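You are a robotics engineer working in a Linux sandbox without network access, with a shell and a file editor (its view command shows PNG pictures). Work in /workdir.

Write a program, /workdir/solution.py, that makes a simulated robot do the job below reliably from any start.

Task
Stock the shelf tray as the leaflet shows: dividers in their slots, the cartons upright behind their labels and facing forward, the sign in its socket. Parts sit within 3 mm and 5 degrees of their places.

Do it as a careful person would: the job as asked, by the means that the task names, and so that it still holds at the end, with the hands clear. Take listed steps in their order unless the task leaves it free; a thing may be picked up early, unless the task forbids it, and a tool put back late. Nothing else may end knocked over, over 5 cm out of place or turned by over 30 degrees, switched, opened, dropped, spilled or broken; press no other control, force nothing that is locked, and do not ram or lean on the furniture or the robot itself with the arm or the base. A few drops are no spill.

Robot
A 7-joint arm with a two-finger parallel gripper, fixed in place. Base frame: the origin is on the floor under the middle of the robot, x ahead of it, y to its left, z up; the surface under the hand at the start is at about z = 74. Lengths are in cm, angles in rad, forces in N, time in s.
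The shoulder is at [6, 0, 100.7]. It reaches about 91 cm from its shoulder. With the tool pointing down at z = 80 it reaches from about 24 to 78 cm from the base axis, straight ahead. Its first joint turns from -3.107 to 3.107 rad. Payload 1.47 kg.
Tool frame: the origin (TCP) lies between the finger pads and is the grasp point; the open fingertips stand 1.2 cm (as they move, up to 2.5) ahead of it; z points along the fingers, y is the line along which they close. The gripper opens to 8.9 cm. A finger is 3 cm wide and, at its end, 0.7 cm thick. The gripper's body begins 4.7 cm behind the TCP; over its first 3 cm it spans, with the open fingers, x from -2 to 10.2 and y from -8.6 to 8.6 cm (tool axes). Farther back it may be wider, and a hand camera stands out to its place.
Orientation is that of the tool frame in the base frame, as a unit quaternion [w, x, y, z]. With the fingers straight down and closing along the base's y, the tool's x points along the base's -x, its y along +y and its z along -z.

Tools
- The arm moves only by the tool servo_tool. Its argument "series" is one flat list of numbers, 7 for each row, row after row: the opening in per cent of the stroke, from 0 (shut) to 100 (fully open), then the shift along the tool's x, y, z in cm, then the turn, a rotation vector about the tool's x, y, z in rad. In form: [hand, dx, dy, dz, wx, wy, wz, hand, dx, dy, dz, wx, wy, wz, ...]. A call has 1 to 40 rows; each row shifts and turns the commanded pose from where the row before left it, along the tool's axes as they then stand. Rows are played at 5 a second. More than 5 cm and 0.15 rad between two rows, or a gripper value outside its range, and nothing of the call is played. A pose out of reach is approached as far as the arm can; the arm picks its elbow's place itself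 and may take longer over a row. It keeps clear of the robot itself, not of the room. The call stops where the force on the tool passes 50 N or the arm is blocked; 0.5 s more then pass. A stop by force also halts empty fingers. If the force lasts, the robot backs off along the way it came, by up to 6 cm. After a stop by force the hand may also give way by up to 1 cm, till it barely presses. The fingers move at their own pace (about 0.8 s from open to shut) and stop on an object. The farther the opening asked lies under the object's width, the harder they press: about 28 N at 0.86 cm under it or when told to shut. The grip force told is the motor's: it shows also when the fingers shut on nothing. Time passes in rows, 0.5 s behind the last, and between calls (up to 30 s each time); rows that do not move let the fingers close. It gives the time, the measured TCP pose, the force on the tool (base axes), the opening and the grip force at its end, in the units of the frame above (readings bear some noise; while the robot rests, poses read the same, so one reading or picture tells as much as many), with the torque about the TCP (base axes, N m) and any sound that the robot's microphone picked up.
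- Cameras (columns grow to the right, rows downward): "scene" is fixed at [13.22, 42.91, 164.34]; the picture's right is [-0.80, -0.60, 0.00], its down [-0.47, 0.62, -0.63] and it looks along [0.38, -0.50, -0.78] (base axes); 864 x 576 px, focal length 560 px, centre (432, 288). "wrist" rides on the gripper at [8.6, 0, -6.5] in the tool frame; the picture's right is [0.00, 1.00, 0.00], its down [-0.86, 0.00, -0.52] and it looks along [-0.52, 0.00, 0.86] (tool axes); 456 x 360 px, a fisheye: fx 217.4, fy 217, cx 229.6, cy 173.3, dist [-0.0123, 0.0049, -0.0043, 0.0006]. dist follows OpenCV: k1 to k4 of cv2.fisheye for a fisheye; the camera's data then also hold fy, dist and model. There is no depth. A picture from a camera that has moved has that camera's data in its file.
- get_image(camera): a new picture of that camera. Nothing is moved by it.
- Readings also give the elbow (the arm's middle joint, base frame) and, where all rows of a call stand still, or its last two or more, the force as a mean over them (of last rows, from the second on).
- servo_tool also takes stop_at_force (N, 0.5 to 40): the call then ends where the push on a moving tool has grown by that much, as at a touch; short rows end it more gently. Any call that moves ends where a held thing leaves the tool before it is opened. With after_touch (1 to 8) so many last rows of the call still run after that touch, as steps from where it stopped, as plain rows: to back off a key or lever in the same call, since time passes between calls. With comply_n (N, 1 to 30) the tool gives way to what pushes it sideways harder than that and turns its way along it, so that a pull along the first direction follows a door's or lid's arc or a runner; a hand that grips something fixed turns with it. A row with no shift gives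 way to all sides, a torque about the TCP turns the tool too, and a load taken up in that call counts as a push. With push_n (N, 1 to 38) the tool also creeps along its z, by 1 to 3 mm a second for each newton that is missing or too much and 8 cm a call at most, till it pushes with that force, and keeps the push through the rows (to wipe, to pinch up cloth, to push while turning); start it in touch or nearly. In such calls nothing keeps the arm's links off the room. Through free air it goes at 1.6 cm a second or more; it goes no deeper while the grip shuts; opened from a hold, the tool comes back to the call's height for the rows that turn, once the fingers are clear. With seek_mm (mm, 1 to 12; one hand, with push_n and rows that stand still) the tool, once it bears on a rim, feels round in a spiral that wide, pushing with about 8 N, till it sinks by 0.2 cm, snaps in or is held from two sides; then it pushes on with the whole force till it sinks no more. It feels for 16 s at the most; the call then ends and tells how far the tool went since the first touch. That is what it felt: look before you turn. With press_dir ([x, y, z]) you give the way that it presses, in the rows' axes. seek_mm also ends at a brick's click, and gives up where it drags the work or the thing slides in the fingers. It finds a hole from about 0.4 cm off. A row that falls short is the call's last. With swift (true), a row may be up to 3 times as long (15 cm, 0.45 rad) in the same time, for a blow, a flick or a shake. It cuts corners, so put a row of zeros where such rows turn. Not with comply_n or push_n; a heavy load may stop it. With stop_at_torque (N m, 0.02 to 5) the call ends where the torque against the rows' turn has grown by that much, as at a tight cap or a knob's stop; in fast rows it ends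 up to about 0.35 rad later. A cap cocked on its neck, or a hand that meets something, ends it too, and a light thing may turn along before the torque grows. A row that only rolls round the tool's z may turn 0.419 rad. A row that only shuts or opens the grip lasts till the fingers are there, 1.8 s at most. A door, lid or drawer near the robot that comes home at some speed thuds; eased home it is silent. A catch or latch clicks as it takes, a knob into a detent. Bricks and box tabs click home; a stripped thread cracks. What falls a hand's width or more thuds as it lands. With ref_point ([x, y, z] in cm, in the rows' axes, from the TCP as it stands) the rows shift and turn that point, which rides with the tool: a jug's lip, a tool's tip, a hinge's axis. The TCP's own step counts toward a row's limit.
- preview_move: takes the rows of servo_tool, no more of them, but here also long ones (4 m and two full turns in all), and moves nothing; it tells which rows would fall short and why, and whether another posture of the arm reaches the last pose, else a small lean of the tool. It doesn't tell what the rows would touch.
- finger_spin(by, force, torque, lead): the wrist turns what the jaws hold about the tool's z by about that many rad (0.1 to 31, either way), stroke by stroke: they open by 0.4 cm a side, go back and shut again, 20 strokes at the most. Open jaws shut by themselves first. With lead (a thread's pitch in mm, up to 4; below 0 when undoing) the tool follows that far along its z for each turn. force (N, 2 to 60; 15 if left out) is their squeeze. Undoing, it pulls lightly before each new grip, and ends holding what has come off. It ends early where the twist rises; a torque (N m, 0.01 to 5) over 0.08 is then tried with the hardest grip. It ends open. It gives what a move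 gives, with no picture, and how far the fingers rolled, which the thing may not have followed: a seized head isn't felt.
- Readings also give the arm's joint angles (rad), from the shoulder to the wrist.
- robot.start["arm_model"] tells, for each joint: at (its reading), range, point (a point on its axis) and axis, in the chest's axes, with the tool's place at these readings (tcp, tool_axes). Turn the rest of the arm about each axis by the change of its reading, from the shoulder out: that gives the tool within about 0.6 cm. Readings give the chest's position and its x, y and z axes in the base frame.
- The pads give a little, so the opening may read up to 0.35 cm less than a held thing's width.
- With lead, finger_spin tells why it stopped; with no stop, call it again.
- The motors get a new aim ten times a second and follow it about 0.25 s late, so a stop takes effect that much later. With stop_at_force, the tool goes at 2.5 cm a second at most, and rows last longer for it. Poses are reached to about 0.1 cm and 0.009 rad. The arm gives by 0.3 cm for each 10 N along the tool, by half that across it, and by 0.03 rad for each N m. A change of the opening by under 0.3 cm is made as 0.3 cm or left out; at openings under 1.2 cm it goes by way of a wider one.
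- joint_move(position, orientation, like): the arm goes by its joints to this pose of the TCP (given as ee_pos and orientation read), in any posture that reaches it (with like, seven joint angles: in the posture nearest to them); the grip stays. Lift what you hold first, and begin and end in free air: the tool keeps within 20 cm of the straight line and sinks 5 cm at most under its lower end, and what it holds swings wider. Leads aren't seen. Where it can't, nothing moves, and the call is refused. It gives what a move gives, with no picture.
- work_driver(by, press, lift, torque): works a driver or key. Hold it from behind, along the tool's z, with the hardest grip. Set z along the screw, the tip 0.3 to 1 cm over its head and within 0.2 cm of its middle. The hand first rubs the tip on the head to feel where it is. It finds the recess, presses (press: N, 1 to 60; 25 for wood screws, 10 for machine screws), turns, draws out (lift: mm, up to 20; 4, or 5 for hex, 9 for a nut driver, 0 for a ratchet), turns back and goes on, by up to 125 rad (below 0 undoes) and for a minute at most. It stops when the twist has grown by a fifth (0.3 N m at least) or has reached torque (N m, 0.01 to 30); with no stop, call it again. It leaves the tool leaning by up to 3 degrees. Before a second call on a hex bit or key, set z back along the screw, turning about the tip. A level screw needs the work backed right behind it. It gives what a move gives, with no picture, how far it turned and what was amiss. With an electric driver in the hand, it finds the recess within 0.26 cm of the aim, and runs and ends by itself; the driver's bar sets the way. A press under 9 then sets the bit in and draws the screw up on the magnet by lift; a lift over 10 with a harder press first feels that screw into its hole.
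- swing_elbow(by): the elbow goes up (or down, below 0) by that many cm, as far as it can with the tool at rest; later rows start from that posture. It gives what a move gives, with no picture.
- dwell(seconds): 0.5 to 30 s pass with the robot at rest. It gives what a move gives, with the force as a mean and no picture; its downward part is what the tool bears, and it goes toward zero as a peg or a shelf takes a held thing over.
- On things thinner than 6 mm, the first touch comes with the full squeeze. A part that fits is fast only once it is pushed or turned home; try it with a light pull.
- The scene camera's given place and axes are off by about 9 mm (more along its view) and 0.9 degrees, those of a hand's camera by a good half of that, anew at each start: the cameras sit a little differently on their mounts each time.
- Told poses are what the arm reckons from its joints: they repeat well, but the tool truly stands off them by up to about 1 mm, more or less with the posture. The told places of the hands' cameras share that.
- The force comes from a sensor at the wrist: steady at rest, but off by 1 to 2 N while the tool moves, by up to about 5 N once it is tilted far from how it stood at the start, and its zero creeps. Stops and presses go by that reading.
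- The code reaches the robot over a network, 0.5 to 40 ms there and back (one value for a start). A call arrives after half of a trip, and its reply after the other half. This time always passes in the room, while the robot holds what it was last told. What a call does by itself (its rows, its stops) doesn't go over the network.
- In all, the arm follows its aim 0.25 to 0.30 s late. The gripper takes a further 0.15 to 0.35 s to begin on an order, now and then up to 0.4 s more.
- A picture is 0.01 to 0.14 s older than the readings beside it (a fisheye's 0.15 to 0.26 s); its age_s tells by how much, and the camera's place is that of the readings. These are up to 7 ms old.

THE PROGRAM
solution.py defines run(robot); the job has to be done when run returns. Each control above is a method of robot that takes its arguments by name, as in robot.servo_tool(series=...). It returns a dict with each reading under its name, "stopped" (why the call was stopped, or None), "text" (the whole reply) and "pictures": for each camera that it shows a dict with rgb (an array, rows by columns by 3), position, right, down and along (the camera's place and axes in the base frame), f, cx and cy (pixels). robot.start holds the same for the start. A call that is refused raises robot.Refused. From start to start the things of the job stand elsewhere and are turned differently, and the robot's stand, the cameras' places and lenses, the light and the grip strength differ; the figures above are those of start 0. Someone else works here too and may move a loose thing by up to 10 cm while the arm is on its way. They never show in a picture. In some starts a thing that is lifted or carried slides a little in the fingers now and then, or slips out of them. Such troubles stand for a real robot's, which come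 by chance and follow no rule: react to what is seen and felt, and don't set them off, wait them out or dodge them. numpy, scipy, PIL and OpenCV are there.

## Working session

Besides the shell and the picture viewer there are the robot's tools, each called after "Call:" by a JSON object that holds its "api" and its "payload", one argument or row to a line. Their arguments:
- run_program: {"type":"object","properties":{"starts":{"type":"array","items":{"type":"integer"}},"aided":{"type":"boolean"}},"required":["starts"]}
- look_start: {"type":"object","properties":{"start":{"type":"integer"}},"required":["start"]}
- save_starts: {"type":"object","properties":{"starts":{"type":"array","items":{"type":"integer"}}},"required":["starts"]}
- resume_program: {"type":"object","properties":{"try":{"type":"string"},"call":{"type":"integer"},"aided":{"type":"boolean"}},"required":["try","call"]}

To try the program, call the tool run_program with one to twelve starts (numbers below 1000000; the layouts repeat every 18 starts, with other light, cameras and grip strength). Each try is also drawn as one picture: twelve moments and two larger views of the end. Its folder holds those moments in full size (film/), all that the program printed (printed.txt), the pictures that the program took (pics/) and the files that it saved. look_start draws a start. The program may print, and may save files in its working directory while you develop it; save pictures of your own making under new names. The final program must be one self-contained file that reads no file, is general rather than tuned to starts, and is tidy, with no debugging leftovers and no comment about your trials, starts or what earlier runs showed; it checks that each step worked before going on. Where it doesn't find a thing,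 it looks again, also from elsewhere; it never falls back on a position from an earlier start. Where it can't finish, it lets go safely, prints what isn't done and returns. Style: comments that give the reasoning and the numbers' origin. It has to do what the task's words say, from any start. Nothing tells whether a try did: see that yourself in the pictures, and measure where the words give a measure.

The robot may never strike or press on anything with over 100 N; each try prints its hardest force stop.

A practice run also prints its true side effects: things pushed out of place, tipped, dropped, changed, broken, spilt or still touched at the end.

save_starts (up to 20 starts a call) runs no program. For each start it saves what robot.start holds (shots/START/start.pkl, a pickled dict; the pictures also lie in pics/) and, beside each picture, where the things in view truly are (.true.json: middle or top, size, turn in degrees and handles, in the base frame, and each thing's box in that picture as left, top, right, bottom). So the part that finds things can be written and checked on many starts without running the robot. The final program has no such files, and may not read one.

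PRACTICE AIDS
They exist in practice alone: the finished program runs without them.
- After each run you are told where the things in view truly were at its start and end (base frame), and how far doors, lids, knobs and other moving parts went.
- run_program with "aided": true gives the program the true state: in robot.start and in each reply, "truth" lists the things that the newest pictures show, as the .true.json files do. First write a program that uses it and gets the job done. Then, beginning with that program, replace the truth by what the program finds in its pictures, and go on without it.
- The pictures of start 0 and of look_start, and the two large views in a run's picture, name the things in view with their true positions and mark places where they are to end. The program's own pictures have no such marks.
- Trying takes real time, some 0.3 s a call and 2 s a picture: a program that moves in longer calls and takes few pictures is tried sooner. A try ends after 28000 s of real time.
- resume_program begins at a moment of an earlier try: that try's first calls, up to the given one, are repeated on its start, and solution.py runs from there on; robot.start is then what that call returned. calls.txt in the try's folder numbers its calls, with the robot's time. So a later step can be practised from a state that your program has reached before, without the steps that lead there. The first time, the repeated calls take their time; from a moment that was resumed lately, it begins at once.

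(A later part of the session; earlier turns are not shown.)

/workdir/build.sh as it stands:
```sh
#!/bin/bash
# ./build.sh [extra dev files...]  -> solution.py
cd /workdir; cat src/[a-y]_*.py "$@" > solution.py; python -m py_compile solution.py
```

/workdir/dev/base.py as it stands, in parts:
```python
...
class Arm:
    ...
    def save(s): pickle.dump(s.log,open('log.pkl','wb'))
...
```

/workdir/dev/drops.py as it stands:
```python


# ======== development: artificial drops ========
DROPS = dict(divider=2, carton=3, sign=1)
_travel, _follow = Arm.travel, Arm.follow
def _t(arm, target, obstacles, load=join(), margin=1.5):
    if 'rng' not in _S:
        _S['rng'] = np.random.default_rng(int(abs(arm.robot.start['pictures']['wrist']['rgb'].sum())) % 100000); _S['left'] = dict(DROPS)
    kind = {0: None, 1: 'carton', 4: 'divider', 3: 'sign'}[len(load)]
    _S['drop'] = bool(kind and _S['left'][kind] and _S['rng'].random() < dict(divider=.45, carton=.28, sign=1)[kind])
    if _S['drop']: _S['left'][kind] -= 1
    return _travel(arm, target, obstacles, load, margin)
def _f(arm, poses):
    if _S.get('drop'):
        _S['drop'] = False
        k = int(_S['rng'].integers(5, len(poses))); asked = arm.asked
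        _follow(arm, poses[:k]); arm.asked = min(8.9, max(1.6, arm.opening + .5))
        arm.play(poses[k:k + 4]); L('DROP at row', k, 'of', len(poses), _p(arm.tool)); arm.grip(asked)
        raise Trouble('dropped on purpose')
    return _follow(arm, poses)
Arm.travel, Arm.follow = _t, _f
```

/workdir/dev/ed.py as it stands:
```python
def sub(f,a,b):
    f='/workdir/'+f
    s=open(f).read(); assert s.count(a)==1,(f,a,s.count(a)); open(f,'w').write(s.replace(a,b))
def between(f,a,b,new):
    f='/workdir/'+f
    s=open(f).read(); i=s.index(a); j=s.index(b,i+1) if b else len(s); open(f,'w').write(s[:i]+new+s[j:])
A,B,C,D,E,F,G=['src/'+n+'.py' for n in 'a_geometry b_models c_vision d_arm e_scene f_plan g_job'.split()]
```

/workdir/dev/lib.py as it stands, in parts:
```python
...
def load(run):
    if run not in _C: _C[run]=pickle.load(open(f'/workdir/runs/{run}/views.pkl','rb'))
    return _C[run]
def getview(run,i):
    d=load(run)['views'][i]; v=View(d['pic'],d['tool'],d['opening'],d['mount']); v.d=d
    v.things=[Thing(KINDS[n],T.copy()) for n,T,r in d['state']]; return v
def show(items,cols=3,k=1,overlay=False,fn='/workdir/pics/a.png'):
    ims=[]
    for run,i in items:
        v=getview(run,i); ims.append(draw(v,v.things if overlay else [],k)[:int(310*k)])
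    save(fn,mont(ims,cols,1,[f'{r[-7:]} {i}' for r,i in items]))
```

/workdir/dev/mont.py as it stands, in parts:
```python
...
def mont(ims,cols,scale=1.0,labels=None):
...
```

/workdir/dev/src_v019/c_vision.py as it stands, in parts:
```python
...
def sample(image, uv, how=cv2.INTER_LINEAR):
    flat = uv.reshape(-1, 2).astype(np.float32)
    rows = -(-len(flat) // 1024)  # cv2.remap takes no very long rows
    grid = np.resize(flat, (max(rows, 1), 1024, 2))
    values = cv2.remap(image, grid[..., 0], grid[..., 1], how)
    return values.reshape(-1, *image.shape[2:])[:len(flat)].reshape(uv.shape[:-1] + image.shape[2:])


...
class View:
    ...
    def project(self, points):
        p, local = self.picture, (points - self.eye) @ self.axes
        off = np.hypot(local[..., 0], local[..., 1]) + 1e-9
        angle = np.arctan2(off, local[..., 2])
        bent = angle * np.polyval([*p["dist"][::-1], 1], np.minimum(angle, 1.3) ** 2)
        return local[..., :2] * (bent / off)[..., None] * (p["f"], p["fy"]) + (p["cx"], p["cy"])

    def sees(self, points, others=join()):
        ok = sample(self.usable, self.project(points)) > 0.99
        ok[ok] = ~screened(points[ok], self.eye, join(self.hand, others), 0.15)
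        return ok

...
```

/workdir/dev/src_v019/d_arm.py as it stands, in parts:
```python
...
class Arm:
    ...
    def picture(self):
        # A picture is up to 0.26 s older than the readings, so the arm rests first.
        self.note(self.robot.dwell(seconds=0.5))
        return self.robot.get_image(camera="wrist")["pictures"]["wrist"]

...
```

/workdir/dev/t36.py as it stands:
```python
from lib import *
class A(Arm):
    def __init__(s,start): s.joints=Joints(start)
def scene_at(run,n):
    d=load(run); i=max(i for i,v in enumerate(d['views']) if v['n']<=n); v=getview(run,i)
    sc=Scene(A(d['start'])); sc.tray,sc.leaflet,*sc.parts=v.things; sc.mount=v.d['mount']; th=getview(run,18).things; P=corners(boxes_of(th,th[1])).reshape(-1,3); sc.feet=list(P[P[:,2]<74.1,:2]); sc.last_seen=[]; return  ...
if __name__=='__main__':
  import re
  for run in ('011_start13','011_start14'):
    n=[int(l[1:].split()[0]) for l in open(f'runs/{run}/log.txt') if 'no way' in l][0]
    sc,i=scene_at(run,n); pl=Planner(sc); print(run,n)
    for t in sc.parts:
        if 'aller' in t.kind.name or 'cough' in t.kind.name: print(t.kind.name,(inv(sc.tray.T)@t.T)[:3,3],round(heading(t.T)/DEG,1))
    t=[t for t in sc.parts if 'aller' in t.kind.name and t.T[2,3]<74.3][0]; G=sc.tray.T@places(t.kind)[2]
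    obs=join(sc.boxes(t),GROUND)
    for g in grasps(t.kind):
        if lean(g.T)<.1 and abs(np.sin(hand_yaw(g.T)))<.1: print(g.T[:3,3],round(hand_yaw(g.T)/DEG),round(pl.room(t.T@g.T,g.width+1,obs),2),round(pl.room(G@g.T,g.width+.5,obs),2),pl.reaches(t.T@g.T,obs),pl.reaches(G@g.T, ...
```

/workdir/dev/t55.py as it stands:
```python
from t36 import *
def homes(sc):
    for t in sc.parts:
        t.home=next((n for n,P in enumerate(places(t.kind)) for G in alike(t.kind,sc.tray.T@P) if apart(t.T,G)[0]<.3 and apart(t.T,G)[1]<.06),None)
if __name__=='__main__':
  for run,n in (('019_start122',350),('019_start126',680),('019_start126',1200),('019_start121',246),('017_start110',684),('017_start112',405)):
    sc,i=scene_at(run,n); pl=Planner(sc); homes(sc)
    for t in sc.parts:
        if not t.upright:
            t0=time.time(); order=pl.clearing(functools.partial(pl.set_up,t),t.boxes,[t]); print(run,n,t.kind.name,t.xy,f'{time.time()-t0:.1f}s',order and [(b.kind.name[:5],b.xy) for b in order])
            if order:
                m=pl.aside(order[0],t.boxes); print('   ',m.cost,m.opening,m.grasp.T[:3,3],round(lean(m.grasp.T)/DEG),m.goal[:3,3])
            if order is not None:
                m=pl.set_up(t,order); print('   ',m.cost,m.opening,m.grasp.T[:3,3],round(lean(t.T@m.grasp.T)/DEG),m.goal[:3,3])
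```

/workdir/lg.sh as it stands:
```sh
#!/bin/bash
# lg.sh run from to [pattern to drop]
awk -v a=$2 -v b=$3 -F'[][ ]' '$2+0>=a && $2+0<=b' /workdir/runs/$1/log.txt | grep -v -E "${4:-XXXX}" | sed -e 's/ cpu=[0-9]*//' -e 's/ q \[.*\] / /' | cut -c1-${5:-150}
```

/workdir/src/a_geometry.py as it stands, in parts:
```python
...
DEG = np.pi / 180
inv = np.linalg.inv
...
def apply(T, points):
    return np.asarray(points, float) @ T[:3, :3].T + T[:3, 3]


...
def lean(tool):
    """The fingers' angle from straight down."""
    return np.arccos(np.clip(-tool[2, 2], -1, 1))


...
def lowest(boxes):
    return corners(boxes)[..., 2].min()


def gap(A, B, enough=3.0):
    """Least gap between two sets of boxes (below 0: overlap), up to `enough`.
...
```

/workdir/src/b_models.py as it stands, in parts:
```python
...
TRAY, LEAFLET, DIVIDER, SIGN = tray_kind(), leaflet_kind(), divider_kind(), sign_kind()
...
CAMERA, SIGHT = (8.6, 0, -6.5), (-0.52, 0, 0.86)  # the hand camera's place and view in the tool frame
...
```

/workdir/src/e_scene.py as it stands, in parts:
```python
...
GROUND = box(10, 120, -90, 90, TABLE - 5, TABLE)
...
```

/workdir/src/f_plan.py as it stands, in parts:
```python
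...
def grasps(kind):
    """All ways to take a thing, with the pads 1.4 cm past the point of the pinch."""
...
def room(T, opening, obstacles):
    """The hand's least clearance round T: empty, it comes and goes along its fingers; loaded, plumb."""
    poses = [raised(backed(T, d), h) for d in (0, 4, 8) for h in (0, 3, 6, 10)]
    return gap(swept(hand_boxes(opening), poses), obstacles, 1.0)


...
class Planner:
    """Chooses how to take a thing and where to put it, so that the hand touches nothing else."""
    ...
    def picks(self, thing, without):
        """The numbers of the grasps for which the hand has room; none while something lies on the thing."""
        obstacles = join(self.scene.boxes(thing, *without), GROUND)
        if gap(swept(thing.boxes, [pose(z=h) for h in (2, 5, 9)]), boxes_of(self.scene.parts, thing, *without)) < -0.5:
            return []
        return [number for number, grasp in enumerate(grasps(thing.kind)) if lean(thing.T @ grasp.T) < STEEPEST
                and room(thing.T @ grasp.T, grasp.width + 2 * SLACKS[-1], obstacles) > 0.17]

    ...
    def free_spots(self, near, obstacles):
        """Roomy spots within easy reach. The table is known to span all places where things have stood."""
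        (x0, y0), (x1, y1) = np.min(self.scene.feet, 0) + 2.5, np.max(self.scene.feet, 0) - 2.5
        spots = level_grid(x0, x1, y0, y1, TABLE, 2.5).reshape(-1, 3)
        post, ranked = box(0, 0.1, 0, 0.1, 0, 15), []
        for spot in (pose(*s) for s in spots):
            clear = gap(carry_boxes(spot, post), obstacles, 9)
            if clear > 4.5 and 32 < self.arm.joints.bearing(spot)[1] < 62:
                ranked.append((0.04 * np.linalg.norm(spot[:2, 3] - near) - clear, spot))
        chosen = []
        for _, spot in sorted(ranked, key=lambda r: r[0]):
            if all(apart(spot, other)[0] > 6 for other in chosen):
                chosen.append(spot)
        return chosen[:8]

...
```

```bash
cd /workdir; python - <<'EOF'
import sys; sys.path.insert(0,'dev')
from ed import *
sub(F,"np.min(self.scene.feet, 0) + 2.5, np.max(self.scene.feet, 0) - 2.5","np.min(self.scene.feet, 0) + 5, np.max(self.scene.feet, 0) - 4")
EOF
cd dev; cat > t58.py <<'EOF'
from t36 import *
ims=[];lab=[]
for run in ('018_start203','018_start205','018_start208'):
    d=load(run); res={1:[],-1:[]}
    for i,vd in enumerate(d['views']):
        s=[T for n,T,r in vd['state'] if n=='sign']
        if not s: continue
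        T=s[0]; eye=apply(vd['tool'],CAMERA); loc=apply(inv(T),eye)-(0,0,14.3); dist=np.linalg.norm(loc)
        res[1 if loc[0]>0 else -1].append((abs(loc[0])/dist**2.5,i))
    for side in (1,-1):
        for _,i in sorted(res[side])[::-1][:25]:
            v=getview(run,i); T=[t.T for t in v.things if t.kind is SIGN][0]
            y,z=np.meshgrid(np.linspace(-6,6,360)*side,np.linspace(17.5,11,195)); P=apply(T,np.dstack([0*y+.2*side,y,z]))
            if v.sees(P[::20,::20].reshape(-1,3)).mean()>.9:
                ims.append(sample(v.picture['rgb'],v.project(P))); lab.append(f'{run[-3:]} {i} {side}'); break
save('/workdir/pics/a.png',mont(ims,2,1,lab))
EOF
python t58.py
```

```text
(no output)
```

View /workdir/pics/a.png

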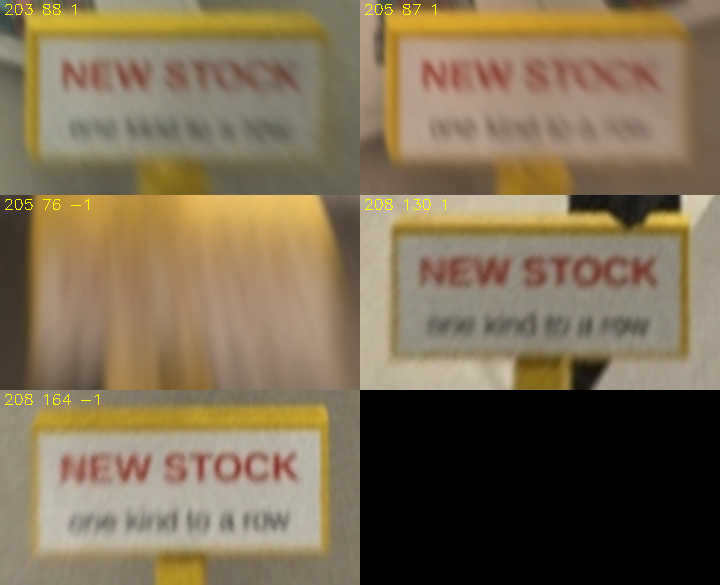

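```bash
cd /workdir; grep -h 'MOVE sign' runs/018*/log.txt runs/016*/log.txt | sed 's/.*MOVE sign//' | cut -c1-130; ./build.sh dev/debug.py dev/drops.py
```

```text
 (42.08,-30.97,74.00 y-18.8 l0.0) -> (10.85,0.00,0.60 y180.0 l0.0) cost 0.20 open 2.6 grasp (-0.00,0.00,15.66 y90.0 l0.0)
 (33.21,-24.86,74.00 y-17.1 l0.0) -> (10.85,0.00,0.60 y180.0 l0.0) cost 0.20 open 2.6 grasp (-0.00,0.00,15.66 y90.0 l0.0)
 (30.25,-33.93,74.00 y-7.5 l0.0) -> (10.85,0.00,0.60 y180.0 l0.0) cost 0.20 open 2.6 grasp (-0.00,0.00,15.66 y90.0 l0.0)
 (36.10,-42.75,74.00 y53.1 l0.0) -> (10.85,-0.00,0.60 y180.0 l0.0) cost 0.20 open 2.6 grasp (-0.00,0.00,15.66 y90.0 l0.0)
 (41.71,-43.17,74.00 y14.1 l0.0) -> (10.85,0.00,0.60 y180.0 l0.0) cost 0.20 open 2.6 grasp (0.00,-0.00,15.66 y-90.0 l0.0)
 (40.44,-28.68,74.00 y2.8 l0.0) -> (10.85,-0.00,0.60 y180.0 l0.0) cost 0.20 open 2.6 grasp (0.00,-0.00,15.66 y-90.0 l0.0)
 (42.08,-32.00,74.00 y49.0 l0.0) -> (10.85,-0.00,0.60 y180.0 l0.0) cost 0.20 open 2.6 grasp (0.00,-0.00,15.66 y-90.0 l0.0)
 (41.69,-30.67,74.00 y-34.5 l0.0) -> (10.85,0.00,0.60 y180.0 l0.0) cost 0.20 open 2.6 grasp (0.00,-0.00,15.66 y-90.0 l0.0)
 (29.13,-30.12,74.00 y-57.5 l0.0) -> (10.85,0.00,0.60 y180.0 l0.0) cost 0.20 open 2.6 grasp (0.00,-0.00,15.66 y-90.0 l0.0)
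 (42.77,-41.97,74.00 y0.6 l0.0) -> (10.85,0.00,0.60 y180.0 l0.0) cost 0.20 open 2.6 grasp (0.00,-0.00,15.66 y-90.0 l0.0)
 (39.14,-26.71,74.00 y-1.1 l0.0) -> (10.85,0.00,0.60 y180.0 l0.0) cost 0.20 open 2.6 grasp (-0.00,0.00,15.66 y90.0 l0.0)
 (42.94,-41.85,74.00 y0.8 l0.0) -> (10.85,0.00,0.60 y180.0 l0.0) cost 0.20 open 2.6 grasp (-0.00,0.00,15.66 y90.0 l0.0)
 (34.44,-30.47,74.00 y-47.4 l0.0) -> (10.85,0.00,0.60 y180.0 l0.0) cost 0.20 open 2.6 grasp (-0.00,0.00,15.66 y90.0 l0.0)
 (33.35,-35.90,74.00 y-10.7 l0.0) -> (10.85,0.00,0.60 y180.0 l0.0) cost 0.20 open 2.6 grasp (-0.00,0.00,15.66 y90.0 l0.0)
 (36.03,-46.76,74.00 y22.1 l0.0) -> (10.85,0.00,0.60 y-0.0 l0.0) cost 0.20 open 2.6 grasp (0.00,-0.00,15.66 y-90.0 l0.0)
 (41.13,-41.63,74.00 y14.1 l0.0) -> (10.85,-0.00,0.60 y180.0 l0.0) cost 0.20 open 2.6 grasp (-0.00,0.00,15.66 y90.0 l0.0)
 (33.37,-35.70,74.00 y-10.3 l0.0) -> (10.85,-0.00,0.60 y180.0 l0.0) cost 0.20 open 2.6 grasp (-0.00,0.00,15.66 y90.0 l0.0)
 (41.18,-41.36,74.00 y14.2 l0.0) -> (10.85,0.00,0.60 y180.0 l0.0) cost 0.20 open 2.6 grasp (-0.00,0.00,15.66 y90.0 l0.0)
```

Call:
{"api": "run_program", "payload": {
  "starts": [130,131,132,133,134,135,136,137],
  "aided": true
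}}

```text
start 130: the program ran to its end; ended at 2516 s after 1329 calls; force stops 0; side effects: st vitc was dropped, not set down; st divider was dropped, not set down; st sign was dropped, not set down; st vitc was dropped, not set down; picture: runs/023_start130/film.png
truly, at the start (base frame, cm): shelf divider middle [40.3, 20.0, 77.0], turned -94.0 degrees; shelf divider middle [36.8, 26.8, 77.0], turned -96.0 degrees; shelf divider middle [37.8, 31.5, 77.0], turned -95.0 degrees; shelf divider middle [39.4, -17.6, 77.0], turned -90.0 degrees; shelf divider middle [35.9, -23.8, 77.0], turned -97.0 degrees; multivitamin carton middle [66.0, -22.1, 79.5], turned -112.0 degrees; multivitamin carton middle [52.9, 20.6, 79.5], turned -96.0 degrees; multivitamin carton middle [68.7, 37.8, 79.5], turned -99.0 degrees; ascorbic acid carton middle [51.6, 45.4, 79.7], turned -92.0 degrees; ascorbic acid carton middle [61.9, -34.7, 79.7], turned 9.0 degrees; ascorbic acid carton middle [51.7, -23.6, 79.7], turned -108.0 degrees; cough syrup carton middle [52.4, 35.8, 79.3], turned -6.0 degrees; cough syrup carton middle [70.6, -30.8, 79.3], turned -107.0 degrees; cough syrup carton middle [48.2, -41.5, 79.3], turned -165.0 degrees; allergy syrup carton middle [51.3, 28.4, 79.3], turned -100.0 degrees; allergy syrup carton middle [53.5, -30.8, 79.3], turned -103.0 degrees
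truly, at the end (base frame, cm): shelf divider middle [50.9, 6.4, 77.6], turned 90.0 degrees; shelf divider middle [51.1, -6.4, 77.6], turned -90.0 degrees; shelf divider middle [51.1, -12.8, 77.6], turned -90.0 degrees; shelf divider middle [51.0, 12.8, 77.6], turned 90.0 degrees; shelf divider middle [51.0, 0.0, 77.6], turned -90.0 degrees; multivitamin carton middle [55.9, 9.4, 80.1], turned -89.0 degrees; multivitamin carton middle [46.0, 9.6, 80.1], turned -90.0 degrees; multivitamin carton middle [51.0, 9.6, 80.1], turned -90.0 degrees; ascorbic acid carton middle [40.3, 24.8, 79.7], turned 8.0 degrees; ascorbic acid carton middle [59.9, -35.0, 79.7], turned -11.0 degrees; ascorbic acid carton middle [51.7, -23.6, 79.7], turned -108.0 degrees; cough syrup carton middle [46.1, -3.2, 79.9], turned -90.0 degrees; cough syrup carton middle [51.1, -3.2, 79.9], turned -90.0 degrees; cough syrup carton middle [55.9, -3.2, 79.9], turned -90.0 degrees; allergy syrup carton middle [45.9, -9.7, 79.9], turned -90.0 degrees; allergy syrup carton middle [50.9, -9.6, 79.9], turned -90.0 degrees
dropped on purpose
the arm stopped: stopped in row 7: the held thing left the tool; the commanded pose is now the measured one
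dropped on purpose
dropped on purpose
the arm stopped: stopped in row 27: the held thing left the tool; the commanded pose is now the measured one
dropped on purpose
dropped on purpose
the fingers met something on their way to the ascorbic acid carton
the fingers met something on their way to the ascorbic acid carton
the fingers met something on their way to the ascorbic acid carton
the arm stopped: stopped in row 6: the held thing left the tool; the commanded pose is now the measured one
the arm stopped: stopped in row 13: the held thing left the tool; the commanded pose is now the measured one
dropped on purpose
Not done: 3 x ascorbic acid carton not in place.

start 131: the program ran to its end; ended at 2594 s after 1298 calls; force stops 0; side effects: none; picture: runs/023_start131/film.png
truly, at the start (base frame, cm): shelf divider middle [38.2, 13.6, 77.0], turned -85.0 degrees; shelf divider middle [44.7, 21.4, 77.0], turned -95.0 degrees; shelf divider middle [39.7, 27.9, 77.0], turned -97.0 degrees; shelf divider middle [37.1, -23.8, 77.0], turned -83.0 degrees; shelf divider middle [40.8, -35.1, 77.0], turned -83.0 degrees; multivitamin carton middle [61.4, -27.1, 79.5], turned 85.0 degrees; multivitamin carton middle [52.9, 14.4, 79.5], turned -75.0 degrees; multivitamin carton middle [68.0, 32.9, 79.5], turned 140.0 degrees; ascorbic acid carton middle [61.1, 38.7, 79.7], turned -90.0 degrees; ascorbic acid carton middle [73.3, -33.1, 79.7], turned -64.0 degrees; ascorbic acid carton middle [50.6, -27.2, 79.7], turned -93.0 degrees; cough syrup carton middle [52.6, 27.5, 79.3], turned 10.0 degrees; cough syrup carton middle [58.9, -46.9, 79.3], turned -94.0 degrees; cough syrup carton middle [51.5, -45.3, 79.3], turned -154.0 degrees; allergy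 syrup carton middle [60.8, 25.2, 79.3], turned -110.0 degrees; allergy syrup carton middle [58.6, -34.3, 79.3], turned -72.0 degrees
truly, at the end (base frame, cm): shelf divider middle [50.9, -11.4, 77.6], turned -90.0 degrees; shelf divider middle [50.9, -17.8, 77.6], turned 90.0 degrees; shelf divider middle [51.0, 7.7, 77.6], turned -90.0 degrees; shelf divider middle [50.9, 1.4, 77.6], turned 90.0 degrees; shelf divider middle [50.9, -5.0, 77.6], turned -90.0 degrees; multivitamin carton middle [46.0, 4.6, 80.1], turned -90.0 degrees; multivitamin carton middle [55.9, 4.6, 80.1], turned -90.0 degrees; multivitamin carton middle [50.8, 4.5, 80.1], turned -90.0 degrees; ascorbic acid carton middle [56.0, -1.8, 80.3], turned -90.0 degrees; ascorbic acid carton middle [51.0, -1.9, 80.3], turned -90.0 degrees; ascorbic acid carton middle [45.8, -1.9, 80.3], turned -90.0 degrees; cough syrup carton middle [46.0, -8.3, 79.9], turned -90.0 degrees; cough syrup carton middle [50.9, -8.3, 79.9], turned -90.0 degrees; cough syrup carton middle [55.9, -8.3, 79.9], turned -90.0 degrees; allergy syrup carton middle [45.9, -14.7, 79.9], turned -90.0 degrees; allergy syrup carton middle [56.0, -14.6, 79.9], turned -90.0 degrees
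dropped on purpose
dropped on purpose
dropped on purpose
the allergy syrup carton is not where it was
dropped on purpose
dropped on purpose
dropped on purpose

start 132: the program ran to its end; ended at 1744 s after 878 calls; force stops 0; side effects: none; picture: runs/023_start132/film.png
truly, at the start (base frame, cm): shelf divider middle [38.1, 22.2, 77.0], turned -88.0 degrees; shelf divider middle [37.0, 26.8, 77.0], turned -90.0 degrees; shelf divider middle [39.7, 34.3, 77.0], turned -121.0 degrees; shelf divider middle [35.2, -18.1, 77.0], turned -92.0 degrees; shelf divider middle [38.5, -30.0, 77.0], turned -69.0 degrees; multivitamin carton middle [61.6, -24.7, 79.5], turned 161.0 degrees; multivitamin carton middle [52.2, 22.6, 79.5], turned -103.0 degrees; multivitamin carton middle [68.4, 34.8, 79.5], turned -82.0 degrees; ascorbic acid carton middle [48.6, 43.7, 79.7], turned -58.0 degrees; ascorbic acid carton middle [60.6, -33.1, 79.7], turned 26.0 degrees; ascorbic acid carton middle [52.2, -22.6, 79.7], turned -75.0 degrees; cough syrup carton middle [51.7, 30.6, 79.3], turned 69.0 degrees; cough syrup carton middle [61.0, -45.3, 79.3], turned -122.0 degrees; cough syrup carton middle [49.9, -40.6, 79.3], turned -161.0 degrees; allergy syrup carton middle [59.4, 32.2, 79.3], turned -117.0 degrees; allergy syrup carton middle [52.5, -33.2, 79.3], turned -91.0 degrees
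truly, at the end (base frame, cm): shelf divider middle [51.1, -12.8, 77.6], turned -90.0 degrees; shelf divider middle [51.0, -6.5, 77.6], turned -90.0 degrees; shelf divider middle [51.1, 12.8, 77.6], turned 90.0 degrees; shelf divider middle [51.1, 6.4, 77.6], turned -90.0 degrees; shelf divider middle [51.1, 0.0, 77.6], turned -90.0 degrees; multivitamin carton middle [56.0, 9.6, 80.1], turned -90.0 degrees; multivitamin carton middle [51.0, 9.6, 80.1], turned -90.0 degrees; multivitamin carton middle [46.1, 9.6, 80.1], turned -90.0 degrees; ascorbic acid carton middle [46.0, 3.3, 80.3], turned -90.0 degrees; ascorbic acid carton middle [51.0, 3.2, 80.3], turned -90.0 degrees; ascorbic acid carton middle [56.0, 3.2, 80.3], turned -90.0 degrees; cough syrup carton middle [56.0, -3.1, 79.9], turned -90.0 degrees; cough syrup carton middle [46.1, -3.3, 79.9], turned -90.0 degrees; cough syrup carton middle [51.0, -3.2, 79.9], turned -90.0 degrees; allergy syrup carton middle [56.1, -9.6, 79.9], turned -90.0 degrees; allergy syrup carton middle [51.0, -9.6, 79.9], turned -90.0 degrees
dropped on purpose
dropped on purpose
dropped on purpose
dropped on purpose
dropped on purpose

start 133: the program ran to its end; ended at 1567 s after 825 calls; force stops 0; side effects: none; picture: runs/023_start133/film.png
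truly, at the start (base frame, cm): shelf divider middle [40.3, 28.1, 77.0], turned -87.0 degrees; shelf divider middle [36.5, 34.2, 77.0], turned -76.0 degrees; shelf divider middle [36.3, 41.9, 77.0], turned -104.0 degrees; shelf divider middle [37.1, -8.9, 77.0], turned -100.0 degrees; shelf divider middle [38.4, -17.4, 77.0], turned -90.0 degrees; multivitamin carton middle [59.3, -13.5, 79.5], turned -111.0 degrees; multivitamin carton middle [50.8, 33.2, 79.5], turned -83.0 degrees; multivitamin carton middle [60.1, 54.9, 79.5], turned -73.0 degrees; ascorbic acid carton middle [49.1, 54.9, 79.7], turned -40.0 degrees; ascorbic acid carton middle [59.5, -21.9, 79.7], turned 18.0 degrees; ascorbic acid carton middle [51.7, -13.0, 79.7], turned -108.0 degrees; cough syrup carton middle [52.5, 39.9, 79.3], turned 1.0 degrees; cough syrup carton middle [63.5, -29.2, 79.3], turned -77.0 degrees; cough syrup carton middle [48.9, -34.4, 79.3], turned -156.0 degrees; allergy syrup carton middle [55.4, 46.6, 79.3], turned -94.0 degrees; allergy syrup carton middle [50.8, -20.7, 79.3], turned -88.0 degrees
truly, at the end (base frame, cm): shelf divider middle [41.4, 28.9, 74.6], turned 100.0 degrees; shelf divider middle [50.9, 16.4, 77.6], turned -90.0 degrees; shelf divider middle [51.0, 10.0, 77.6], turned -90.0 degrees; shelf divider middle [51.1, 22.8, 77.6], turned -90.0 degrees; shelf divider middle [50.9, 3.6, 77.6], turned 90.0 degrees; multivitamin carton middle [56.0, 19.6, 80.1], turned -90.0 degrees; multivitamin carton middle [45.9, 19.5, 80.1], turned -90.0 degrees; multivitamin carton middle [51.0, 19.6, 80.1], turned -90.0 degrees; ascorbic acid carton middle [50.9, 13.2, 80.3], turned -90.0 degrees; ascorbic acid carton middle [56.0, 13.2, 80.3], turned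 -90.0 degrees; ascorbic acid carton middle [45.9, 13.1, 80.3], turned -90.0 degrees; cough syrup carton middle [51.0, 6.8, 79.9], turned -90.0 degrees; cough syrup carton middle [46.1, 6.7, 79.9], turned -90.0 degrees; cough syrup carton middle [56.0, 6.7, 79.9], turned -90.0 degrees; allergy syrup carton middle [51.0, 0.4, 79.9], turned -90.0 degrees; allergy syrup carton middle [46.1, 0.4, 79.9], turned -90.0 degrees
dropped on purpose
no way was found to place a divider
no way was found to place a divider
no way was found to place a divider
no way was found to place a divider
dropped on purpose
Not done: 1 x divider not in place.

start 134: the program ran to its end; ended at 2743 s after 1371 calls; force stops 0; side effects: none; picture: runs/023_start134/film.png
truly, at the start (base frame, cm): shelf divider middle [44.0, 29.1, 77.0], turned -93.0 degrees; shelf divider middle [36.2, 35.5, 77.0], turned -74.0 degrees; shelf divider middle [37.7, 44.0, 77.0], turned -88.0 degrees; shelf divider middle [39.2, -11.1, 77.0], turned -95.0 degrees; shelf divider middle [37.5, -15.4, 77.0], turned -89.0 degrees; multivitamin carton middle [62.9, -14.3, 79.5], turned 70.0 degrees; multivitamin carton middle [52.6, 35.0, 79.5], turned -99.0 degrees; multivitamin carton middle [59.3, 51.1, 79.5], turned 78.0 degrees; ascorbic acid carton middle [45.9, 54.5, 79.7], turned -72.0 degrees; ascorbic acid carton middle [59.3, -23.0, 79.7], turned 21.0 degrees; ascorbic acid carton middle [52.7, -10.6, 79.7], turned -127.0 degrees; cough syrup carton middle [52.1, 41.8, 79.3], turned 2.0 degrees; cough syrup carton middle [72.2, -26.5, 79.3], turned -118.0 degrees; cough syrup carton middle [63.3, -31.3, 79.3], turned -156.0 degrees; allergy syrup carton middle [62.9,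 40.7, 79.3], turned -104.0 degrees; allergy syrup carton middle [49.2, -21.5, 79.3], turned -74.0 degrees
truly, at the end (base frame, cm): shelf divider middle [51.1, 22.8, 77.6], turned -90.0 degrees; shelf divider middle [51.0, 10.0, 77.6], turned 90.0 degrees; shelf divider middle [51.1, 16.4, 77.6], turned -90.0 degrees; shelf divider middle [51.1, -2.9, 77.6], turned -90.0 degrees; shelf divider middle [51.0, 3.6, 77.6], turned -90.0 degrees; multivitamin carton middle [56.0, 19.5, 80.1], turned -90.0 degrees; multivitamin carton middle [46.0, 19.6, 80.1], turned -90.0 degrees; multivitamin carton middle [51.0, 19.6, 80.1], turned -90.0 degrees; ascorbic acid carton middle [46.1, 13.1, 80.3], turned -90.0 degrees; ascorbic acid carton middle [50.9, 13.1, 80.3], turned -90.0 degrees; ascorbic acid carton middle [56.0, 13.2, 80.3], turned -90.0 degrees; cough syrup carton middle [46.1, 6.7, 79.9], turned -90.0 degrees; cough syrup carton middle [51.0, 6.7, 79.9], turned -90.0 degrees; cough syrup carton middle [56.0, 6.7, 79.9], turned -90.0 degrees; allergy syrup carton middle [51.0, 0.4, 79.9], turned -90.0 degrees; allergy syrup carton middle [46.0, 0.3, 79.9], turned -90.0 degrees
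dropped on purpose
dropped on purpose
the arm stopped: stopped in row 14: the held thing left the tool; the commanded pose is now the measured one
dropped on purpose
the ascorbic acid carton is not where it was
dropped on purpose
dropped on purpose
the arm stopped: stopped in row 19: the held thing left the tool; the commanded pose is now the measured one
the arm stopped: stopped in row 9: the held thing left the tool; the commanded pose is now the measured one

start 135: the program ran to its end; ended at 3094 s after 1498 calls; force stops 0; side effects: st multi was dropped, not set down; st sign was dropped, not set down; st vitc was dropped, not set down; st divider was dropped, not set down; picture: runs/023_start135/film.png
truly, at the start (base frame, cm): shelf divider middle [40.9, 25.1, 77.0], turned -102.0 degrees; shelf divider middle [44.8, 31.0, 77.0], turned -93.0 degrees; shelf divider middle [39.8, 38.8, 77.0], turned -66.0 degrees; shelf divider middle [41.2, -17.0, 77.0], turned -83.0 degrees; shelf divider middle [43.5, -21.1, 77.0], turned -91.0 degrees; multivitamin carton middle [64.2, -18.8, 79.5], turned 87.0 degrees; multivitamin carton middle [57.4, 26.6, 79.5], turned -85.0 degrees; multivitamin carton middle [69.1, 48.4, 79.5], turned -50.0 degrees; ascorbic acid carton middle [55.3, 48.0, 79.7], turned -93.0 degrees; ascorbic acid carton middle [70.8, -26.7, 79.7], turned -6.0 degrees; ascorbic acid carton middle [58.1, -16.1, 79.7], turned -87.0 degrees; cough syrup carton middle [57.5, 36.8, 79.3], turned -31.0 degrees; cough syrup carton middle [63.1, -34.7, 79.3], turned -116.0 degrees; cough syrup carton middle [51.1, -34.6, 79.3], turned -74.0 degrees; allergy syrup carton middle [76.1, 34.7, 79.3], turned -133.0 degrees;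 allergy syrup carton middle [52.8, -26.7, 79.3], turned 17.0 degrees
truly, at the end (base frame, cm): shelf divider middle [56.0, 11.4, 77.6], turned 90.0 degrees; shelf divider middle [56.0, 17.8, 77.6], turned -90.0 degrees; shelf divider middle [56.0, 5.0, 77.6], turned -90.0 degrees; shelf divider middle [56.0, -1.4, 77.6], turned 90.0 degrees; shelf divider middle [56.0, -7.8, 77.6], turned 90.0 degrees; multivitamin carton middle [51.0, 14.6, 80.1], turned -90.0 degrees; multivitamin carton middle [61.0, 14.7, 80.1], turned -90.0 degrees; multivitamin carton middle [56.0, 14.7, 80.1], turned -90.0 degrees; ascorbic acid carton middle [56.0, 8.2, 80.3], turned -90.0 degrees; ascorbic acid carton middle [51.0, 8.2, 80.3], turned -90.0 degrees; ascorbic acid carton middle [60.9, 8.2, 80.3], turned -90.0 degrees; cough syrup carton middle [51.0, 1.8, 79.9], turned -90.0 degrees; cough syrup carton middle [61.0, 1.8, 79.9], turned -90.0 degrees; cough syrup carton middle [55.8, 1.9, 79.9], turned -90.0 degrees; allergy syrup carton middle [55.9, -4.6, 79.9], turned -91.0 degrees; allergy syrup carton middle [51.0, -4.6, 79.9], turned -90.0 degrees
dropped on purpose
dropped on purpose
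dropped on purpose
dropped on purpose
dropped on purpose
dropped on purpose
the arm stopped: stopped in row 8: the held thing left the tool; the commanded pose is now the measured one

start 136: the program ran to its end; ended at 2373 s after 1173 calls; force stops 0; side effects: none; picture: runs/023_start136/film.png
truly, at the start (base frame, cm): shelf divider middle [35.2, 29.0, 77.0], turned -77.0 degrees; shelf divider middle [37.4, 36.5, 77.0], turned -85.0 degrees; shelf divider middle [37.0, 40.4, 77.0], turned -93.0 degrees; shelf divider middle [36.8, -10.6, 77.0], turned -100.0 degrees; shelf divider middle [39.7, -15.8, 77.0], turned -87.0 degrees; multivitamin carton middle [60.3, -10.7, 79.5], turned 69.0 degrees; multivitamin carton middle [50.7, 32.6, 79.5], turned -88.0 degrees; multivitamin carton middle [61.2, 50.0, 79.5], turned -157.0 degrees; ascorbic acid carton middle [50.2, 52.1, 79.7], turned -100.0 degrees; ascorbic acid carton middle [61.4, -23.0, 79.7], turned 26.0 degrees; ascorbic acid carton middle [52.9, -12.3, 79.7], turned -99.0 degrees; cough syrup carton middle [52.0, 40.4, 79.3], turned 0.0 degrees; cough syrup carton middle [63.7, -33.6, 79.3], turned -82.0 degrees; cough syrup carton middle [50.1, -33.8, 79.3], turned -156.0 degrees; allergy syrup carton middle [71.0, 31.6, 79.3], turned -110.0 degrees; allergy syrup carton middle [48.6, -22.7, 79.3], turned -69.0 degrees
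truly, at the end (base frame, cm): shelf divider middle [51.1, 22.8, 77.6], turned -90.0 degrees; shelf divider middle [50.9, 3.6, 77.6], turned -90.0 degrees; shelf divider middle [51.0, -2.8, 77.6], turned -90.0 degrees; shelf divider middle [51.0, 16.4, 77.6], turned -90.0 degrees; shelf divider middle [50.9, 10.0, 77.6], turned -90.0 degrees; multivitamin carton middle [46.1, 19.5, 80.1], turned -90.0 degrees; multivitamin carton middle [56.1, 19.6, 80.1], turned -90.0 degrees; multivitamin carton middle [51.1, 19.4, 80.1], turned -90.0 degrees; ascorbic acid carton middle [51.0, 13.2, 80.3], turned -90.0 degrees; ascorbic acid carton middle [46.0, 13.1, 80.3], turned -90.0 degrees; ascorbic acid carton middle [56.0, 13.2, 80.3], turned -90.0 degrees; cough syrup carton middle [50.9, 6.8, 79.9], turned -91.0 degrees; cough syrup carton middle [46.1, 6.8, 79.9], turned -90.0 degrees; cough syrup carton middle [55.9, 6.8, 79.9], turned -90.0 degrees; allergy syrup carton middle [51.0, 0.4, 79.9], turned -90.0 degrees; allergy syrup carton middle [56.0, 0.4, 79.9], turned -90.0 degrees
dropped on purpose
dropped on purpose
dropped on purpose
dropped on purpose
dropped on purpose
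dropped on purpose

start 137: the program ran to its end; ended at 1956 s after 1018 calls; force stops 0; side effects: none; picture: runs/023_start137/film.png
truly, at the start (base frame, cm): shelf divider middle [41.9, 20.3, 77.0], turned -76.0 degrees; shelf divider middle [43.1, 26.8, 77.0], turned -89.0 degrees; shelf divider middle [42.9, 32.6, 77.0], turned -78.0 degrees; shelf divider middle [41.5, -21.6, 77.0], turned -101.0 degrees; shelf divider middle [43.2, -30.2, 77.0], turned -92.0 degrees; multivitamin carton middle [67.8, -24.4, 79.5], turned 47.0 degrees; multivitamin carton middle [58.6, 19.3, 79.5], turned -91.0 degrees; multivitamin carton middle [69.9, 40.6, 79.5], turned -80.0 degrees; ascorbic acid carton middle [55.3, 41.3, 79.7], turned -82.0 degrees; ascorbic acid carton middle [65.3, -36.5, 79.7], turned 19.0 degrees; ascorbic acid carton middle [57.6, -22.8, 79.7], turned -117.0 degrees; cough syrup carton middle [56.4, 31.6, 79.3], turned -18.0 degrees; cough syrup carton middle [72.6, -36.5, 79.3], turned -99.0 degrees; cough syrup carton middle [52.1, -43.2, 79.3], turned -176.0 degrees; allergy syrup carton middle [66.1, 31.7, 79.3], turned -120.0 degrees; allergy syrup carton middle [56.2, -30.9, 79.3], turned -96.0 degrees
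truly, at the end (base frame, cm): shelf divider middle [56.1, -6.4, 77.6], turned -90.0 degrees; shelf divider middle [56.0, 0.0, 77.6], turned -90.0 degrees; shelf divider middle [56.0, -12.8, 77.6], turned 90.0 degrees; shelf divider middle [56.0, 6.4, 77.6], turned -90.0 degrees; shelf divider middle [56.0, 12.8, 77.6], turned 90.0 degrees; multivitamin carton middle [61.0, 9.6, 80.1], turned -90.0 degrees; multivitamin carton middle [43.4, 27.0, 79.5], turned 60.0 degrees; multivitamin carton middle [69.9, 40.6, 79.5], turned -80.0 degrees; ascorbic acid carton middle [61.0, 3.2, 80.3], turned -90.0 degrees; ascorbic acid carton middle [55.9, 3.3, 80.3], turned -90.0 degrees; ascorbic acid carton middle [51.0, 3.3, 80.3], turned -91.0 degrees; cough syrup carton middle [60.9, -3.3, 79.9], turned -90.0 degrees; cough syrup carton middle [56.1, -3.3, 79.9], turned -90.0 degrees; cough syrup carton middle [51.1, -3.2, 79.9], turned -90.0 degrees; allergy syrup carton middle [61.0, -9.7, 79.9], turned -90.0 degrees; allergy syrup carton middle [51.0, -9.6, 79.9], turned -90.0 degrees
the arm stopped: stopped in row 9: the held thing left the tool; the commanded pose is now the measured one
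the arm stopped: stopped in row 5: the held thing left the tool; the commanded pose is now the measured one
dropped on purpose
dropped on purpose
dropped on purpose
the arm stopped: fell short
dropped on purpose
Not done: 2 x multivitamin carton not in place.
```

```bash
cd /workdir; for s in 130 133 137; do echo == $s; grep -E 'TROUBLE|LOST|PARK|missing \[.' runs/023_start$s/log.txt | grep -v 'on purpose' | sed 's/ cpu=[0-9]*//; s/ t=[0-9]*//; s/tray .*missing/missing/; s/the commanded.*//' | cut -c1-165 | awk -v s=$s 'NR>(s==130?12:0)' | head -16; done
```

```text
== 130
[495] MOVE multivitamin carton (52.51,20.27,75.42 y-0.9 l38.9) -> PARK(37.66,25.60,74.00 y90.0 l0.0) cost 1.45 open 6.7 grasp (0.00,0.55,10.05 y-90.0 l36.0)
[504] TROUBLE the arm stopped: stopped in row 27: the held thing left the tool; 
[504] LOST multivitamin carton (40.26,23.04,85.11 y64.1 l10.6)
[550] SURVEY missing [] 
[618] LOST ascorbic acid carton (60.97,-29.71,88.67 y85.4 l0.2)
[664] SURVEY missing [] 
[674] LOST ascorbic acid carton (55.59,6.38,88.70 y-0.6 l0.2)
[737] SURVEY missing [] 
[737] MOVE ascorbic acid carton (53.05,14.75,76.21 y1.3 l89.9) -> PARK(32.72,28.45,76.20 y-120.0 l90.0) cost 6.32 open 5.4 grasp (-0.00,-2.92,5.23 y-90.0 l60.0)
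[744] TROUBLE the fingers met something on their way to the ascorbic acid carton ['0.86']
[791] SURVEY missing [] 
[791] MOVE ascorbic acid carton (53.05,14.73,76.21 y1.2 l89.9) -> PARK(32.72,28.45,76.20 y-120.0 l90.0) cost 8.37 open 5.4 grasp (-0.00,-2.92,5.23 y-90.0 l60.0)
[798] TROUBLE the fingers met something on their way to the ascorbic acid carton ['0.85']
[845] SURVEY missing [] 
[845] MOVE ascorbic acid carton (53.08,14.73,76.21 y1.3 l89.9) -> PARK(32.72,28.45,76.20 y-120.0 l90.0) cost 10.36 open 5.4 grasp (-0.00,-2.92,5.23 y-90.0 l60.0)
[852] TROUBLE the fingers met something on their way to the ascorbic acid carton ['0.79']
== 133
[61] SURVEY missing [] 
[174] LOST divider (42.08,23.36,89.58 y-25.7 l0.1)
[238] SURVEY missing [] 
[238] TROUBLE no way was found to place a divider ['0.26']
[287] SURVEY missing [] 
[287] TROUBLE no way was found to place a divider ['0.90']
[333] SURVEY missing [] 
[333] TROUBLE no way was found to place a divider ['0.82']
[379] SURVEY missing [] 
[379] TROUBLE no way was found to place a divider ['0.86']
[426] SURVEY missing [] 
[704] LOST sign (40.36,-28.63,88.27 y3.2 l0.1)
[750] SURVEY missing [] 
[824] SURVEY missing [] 
== 137
[62] SURVEY missing [] 
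[216] TROUBLE the arm stopped: stopped in row 9: the held thing left the tool; 
[216] LOST multivitamin carton (58.60,19.34,87.45 y-0.6 l0.0)
[262] SURVEY missing [] 
[270] TROUBLE the arm stopped: stopped in row 5: the held thing left the tool; 
[270] LOST multivitamin carton (58.62,19.43,81.75 y-0.5 l0.1)
[316] SURVEY missing [] 
[326] LOST multivitamin carton (48.97,11.53,87.66 y-0.3 l0.2)
[386] SURVEY missing [] 
[386] MOVE multivitamin carton (54.55,17.78,76.26 y52.1 l89.3) -> PARK(38.63,27.08,76.25 y-30.0 l90.0) cost 4.17 open 6.7 grasp (-3.04,-0.00,5.21 y180.0 l72.0)
[396] LOST multivitamin carton (48.98,20.50,90.49 y30.1 l89.4)
[457] SURVEY missing [] 
[457] MOVE multivitamin carton (52.12,18.61,76.27 y90.0 l89.8) -> PARK(38.63,27.08,76.25 y-30.0 l90.0) cost 3.86 open 6.7 grasp (-3.04,-0.00,5.21 y180.0 l72.0)
[468] LOST multivitamin carton (38.74,27.23,82.27 y106.1 l90.0)
[528] SURVEY missing [] 
[528] MOVE multivitamin carton (39.73,28.66,76.26 y-56.6 l89.5) -> PARK(43.39,26.83,74.00 y150.0 l0.0) cost 4.77 open 6.7 grasp (-0.69,0.00,9.92 y180.0 l48.0)
```

```bash
cd /workdir; ./lg.sh 023_start130 738 744 XX 170; ./lg.sh 023_start130 793 798 XX 170; awk -v a=529 -v b=552 -F'[][ ]' '$2+0>=a && $2+0<=b' runs/023_start137/log.txt | sed 's/ cpu=[0-9]*//' | cut -c1-190 | head -14; cd dev; cat > t59.py <<'EOF'
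from t55 import *
sc,i=scene_at('023_start133',287); pl=Planner(sc); homes(sc)
for t in sc.parts:
    if not t.upright:
        print(t.kind.name,t.T, 'gaps',sorted((round(gap(t.boxes,o.boxes),2),o.kind.name) for o in [sc.tray]+sc.parts if o is not t)[:3])
        print(len(pl.picks(t,())),len(pl.picks(t,sc.parts)),lowest(t.boxes))
        for g in grasps(t.kind):
            P=t.T@g.T
            if lean(P)<.5: print(P[:3,3],round(lean(P)/DEG),round(room(P,g.width+.44,GROUND),2),round(room(P,g.width+.44,sc.tray.boxes),2))
sc,i=scene_at('023_start130',742); 
for t in sc.parts:
    if not t.upright: print(t.kind.name,(inv(sc.tray.T)@t.T@t.kind.middle)[:3,3],t.T[:3,2])
show([('023_start130',i),('023_start133',scene_at('023_start133',236)[1])],2,1.5,True)
EOF
python t59.py
```

```text
[738 t=1450]    servo 1  [53.21, 7.6, 96.26] f [0.7, -0.9, 0.4] g 5.36 0.1  
[739 t=1455]    servo 26  [52.97, 17.1, 84.45] f [1.5, -1.1, 0.2] g 5.36 0.0  
[741 t=1456]   view 184
[741 t=1456]   settle ascor 1.00 (53.08,14.76,76.21 y1.3 l89.9) err[  -0.05   -0.05    0.01 -146.68]
[741 t=1456]   print 0.96 0.0 
[742 t=1458]    servo 3  [53.0, 18.1, 82.75] f [1.6, -1.8, 0.4] g 5.36 0.1  
[743 t=1461]    servo 21 F [53.09, 19.0, 81.21] f [1.6, -0.8, 1.5] g 5.36 0.1 stopped in row 12: the force on the tool changed by as much as was ask 
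[744 t=1462]    servo 5  [53.04, 16.01, 86.41] f [1.2, -1.3, 0.1] g 5.36 0.2  
[744 t=1462] TROUBLE the fingers met something on their way to the ascorbic acid carton ['0.86']
[793 t=1542]    servo 23  [52.96, 17.06, 84.34] f [1.5, -1.4, 1.0] g 5.36 0.0  
[795 t=1543]   view 200
[795 t=1543]   settle ascor 1.00 (53.10,14.73,76.21 y1.4 l89.9) err[  -0.04   -0.08    0.01 -146.59]
[795 t=1543]   print 0.98 0.0 
[796 t=1544]    servo 3  [52.98, 18.03, 82.58] f [1.5, -1.5, 0.8] g 5.36 0.0  
[797 t=1547]    servo 21 F [53.0, 18.83, 81.29] f [1.0, -1.6, 1.1] g 5.36 0.0 stopped in row 10: the force on the tool changed by as much as was ask 
[798 t=1548]    servo 5  [53.03, 15.82, 86.45] f [1.0, -1.2, 0.4] g 5.36 0.0  
[798 t=1548] TROUBLE the fingers met something on their way to the ascorbic acid carton ['0.85']
[529 t=1000]    servo 1  [41.76, 26.44, 96.52] f [1.1, -0.2, -1.0] g 6.64 0.1 q [-0.06 -0.06  0.6   2.1   0.23  1.14 -1.92]  
[530 t=1004]    servo 19  [52.34, 21.45, 82.77] f [0.7, 0.6, -0.6] g 6.64 0.0 q [-0.16  0.78  0.51  1.5   0.17  1.44 -2.36]  
[532 t=1005]   view 136
[532 t=1005]   settle multi 0.75 (39.70,28.64,76.26 y-56.5 l89.5) err[ -0.05  -0.04   0.11 -26.49]
[532 t=1005]   print 0.65 1.0 
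[533 t=1006]    servo 3  [51.26, 22.15, 81.33] f [0.6, 0.6, -0.8] g 6.64 0.1 q [-0.15  0.78  0.51  1.56  0.18  1.39 -2.36]  
[534 t=1007]    servo 1  [51.11, 22.0, 81.29] f [0.8, 0.7, -0.8] g 6.64 0.0 q [-0.16  0.78  0.51  1.56  0.17  1.39 -2.37]  
[535 t=1013]    servo 26 F [48.28, 23.71, 77.57] f [0.9, 0.5, -1.0] g 6.64 0.0 q [-0.14  0.78  0.52  1.69  0.18  1.25 -2.37]  
[536 t=1014]    servo 1  [48.28, 23.71, 77.57] f [0.9, 0.3, -0.5] g 4.52 24.9 q [-0.14  0.78  0.52  1.69  0.18  1.25 -2.37]  
[537 t=1023]    servo 40  [43.86, 25.19, 89.45] f [1.2, -0.9, -2.0] g 4.52 25.2 q [ 0.03  0.22  0.6   2.   -0.15  1.17 -0.04]  
[538 t=1028]    servo 25  [44.47, 26.23, 89.47] f [0.8, 0.7, -2.1] g 4.52 25.2 q [-0.05  0.52  0.43  1.72  0.41  1.51  0.76]  
[540 t=1029]   view 137
[541 t=1030]    servo 1  [44.53, 26.27, 90.08] f [0.7, 0.8, -2.4] g 4.52 24.9 q [-0.05  0.52  0.43  1.71  0.42  1.52  0.77]  
[542 t=1031]    servo 1  [44.4, 26.25, 90.01] f [0.8, 0.9, -2.1] g 4.52 25.0 q [-0.05  0.52  0.44  1.71  0.42  1.52  0.77]  
divider [[-0.99  0.01  0.16 40.84]
 [ 0.16  0.02  0.99 25.97]
 [ 0.    1.   -0.02 74.72]
 [ 0.    0.    0.    1.  ]] gaps [(np.float64(0.05), 'tray'), (np.float64(0.61), 'multivitamin carton'), (np.float64(1.25), 'divider')]
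0 0 74.0
[41.32 28.92 73.65] 1 -2.4 -0.84
[41.18 28.94 73.64] 12 -2.68 -0.44
[41.04 28.96 73.59] 24 -2.9 -0.31
[41.46 28.9  73.64] 12 -2.69 -0.9
[41.32 28.92 73.65] 1 -2.4 -0.84
[41.46 28.9  73.64] 12 -2.69 -0.9
[41.59 28.87 73.59] 24 -2.9 -1.13
[41.18 28.94 73.64] 12 -2.68 -0.44
[41.33 28.97 77.05] 1 0.99 -0.25
[41.19 29.   77.04] 12 0.72 -0.26
[41.06 29.02 76.99] 24 0.5 -0.26
[41.61 28.93 76.99] 24 0.5 -0.29
[41.48 28.95 77.04] 12 0.71 -0.26
[41.33 28.97 77.05] 1 0.99 -0.25
[41.48 28.95 77.04] 12 0.71 -0.26
[41.61 28.93 76.99] 24 0.5 -0.29
[41.06 29.02 76.99] 24 0.5 -0.26
[41.19 29.   77.04] 12 0.72 -0.26
ascorbic acid carton [ 1.96 20.5   2.21] [-0.02  1.   -0.  ]
```

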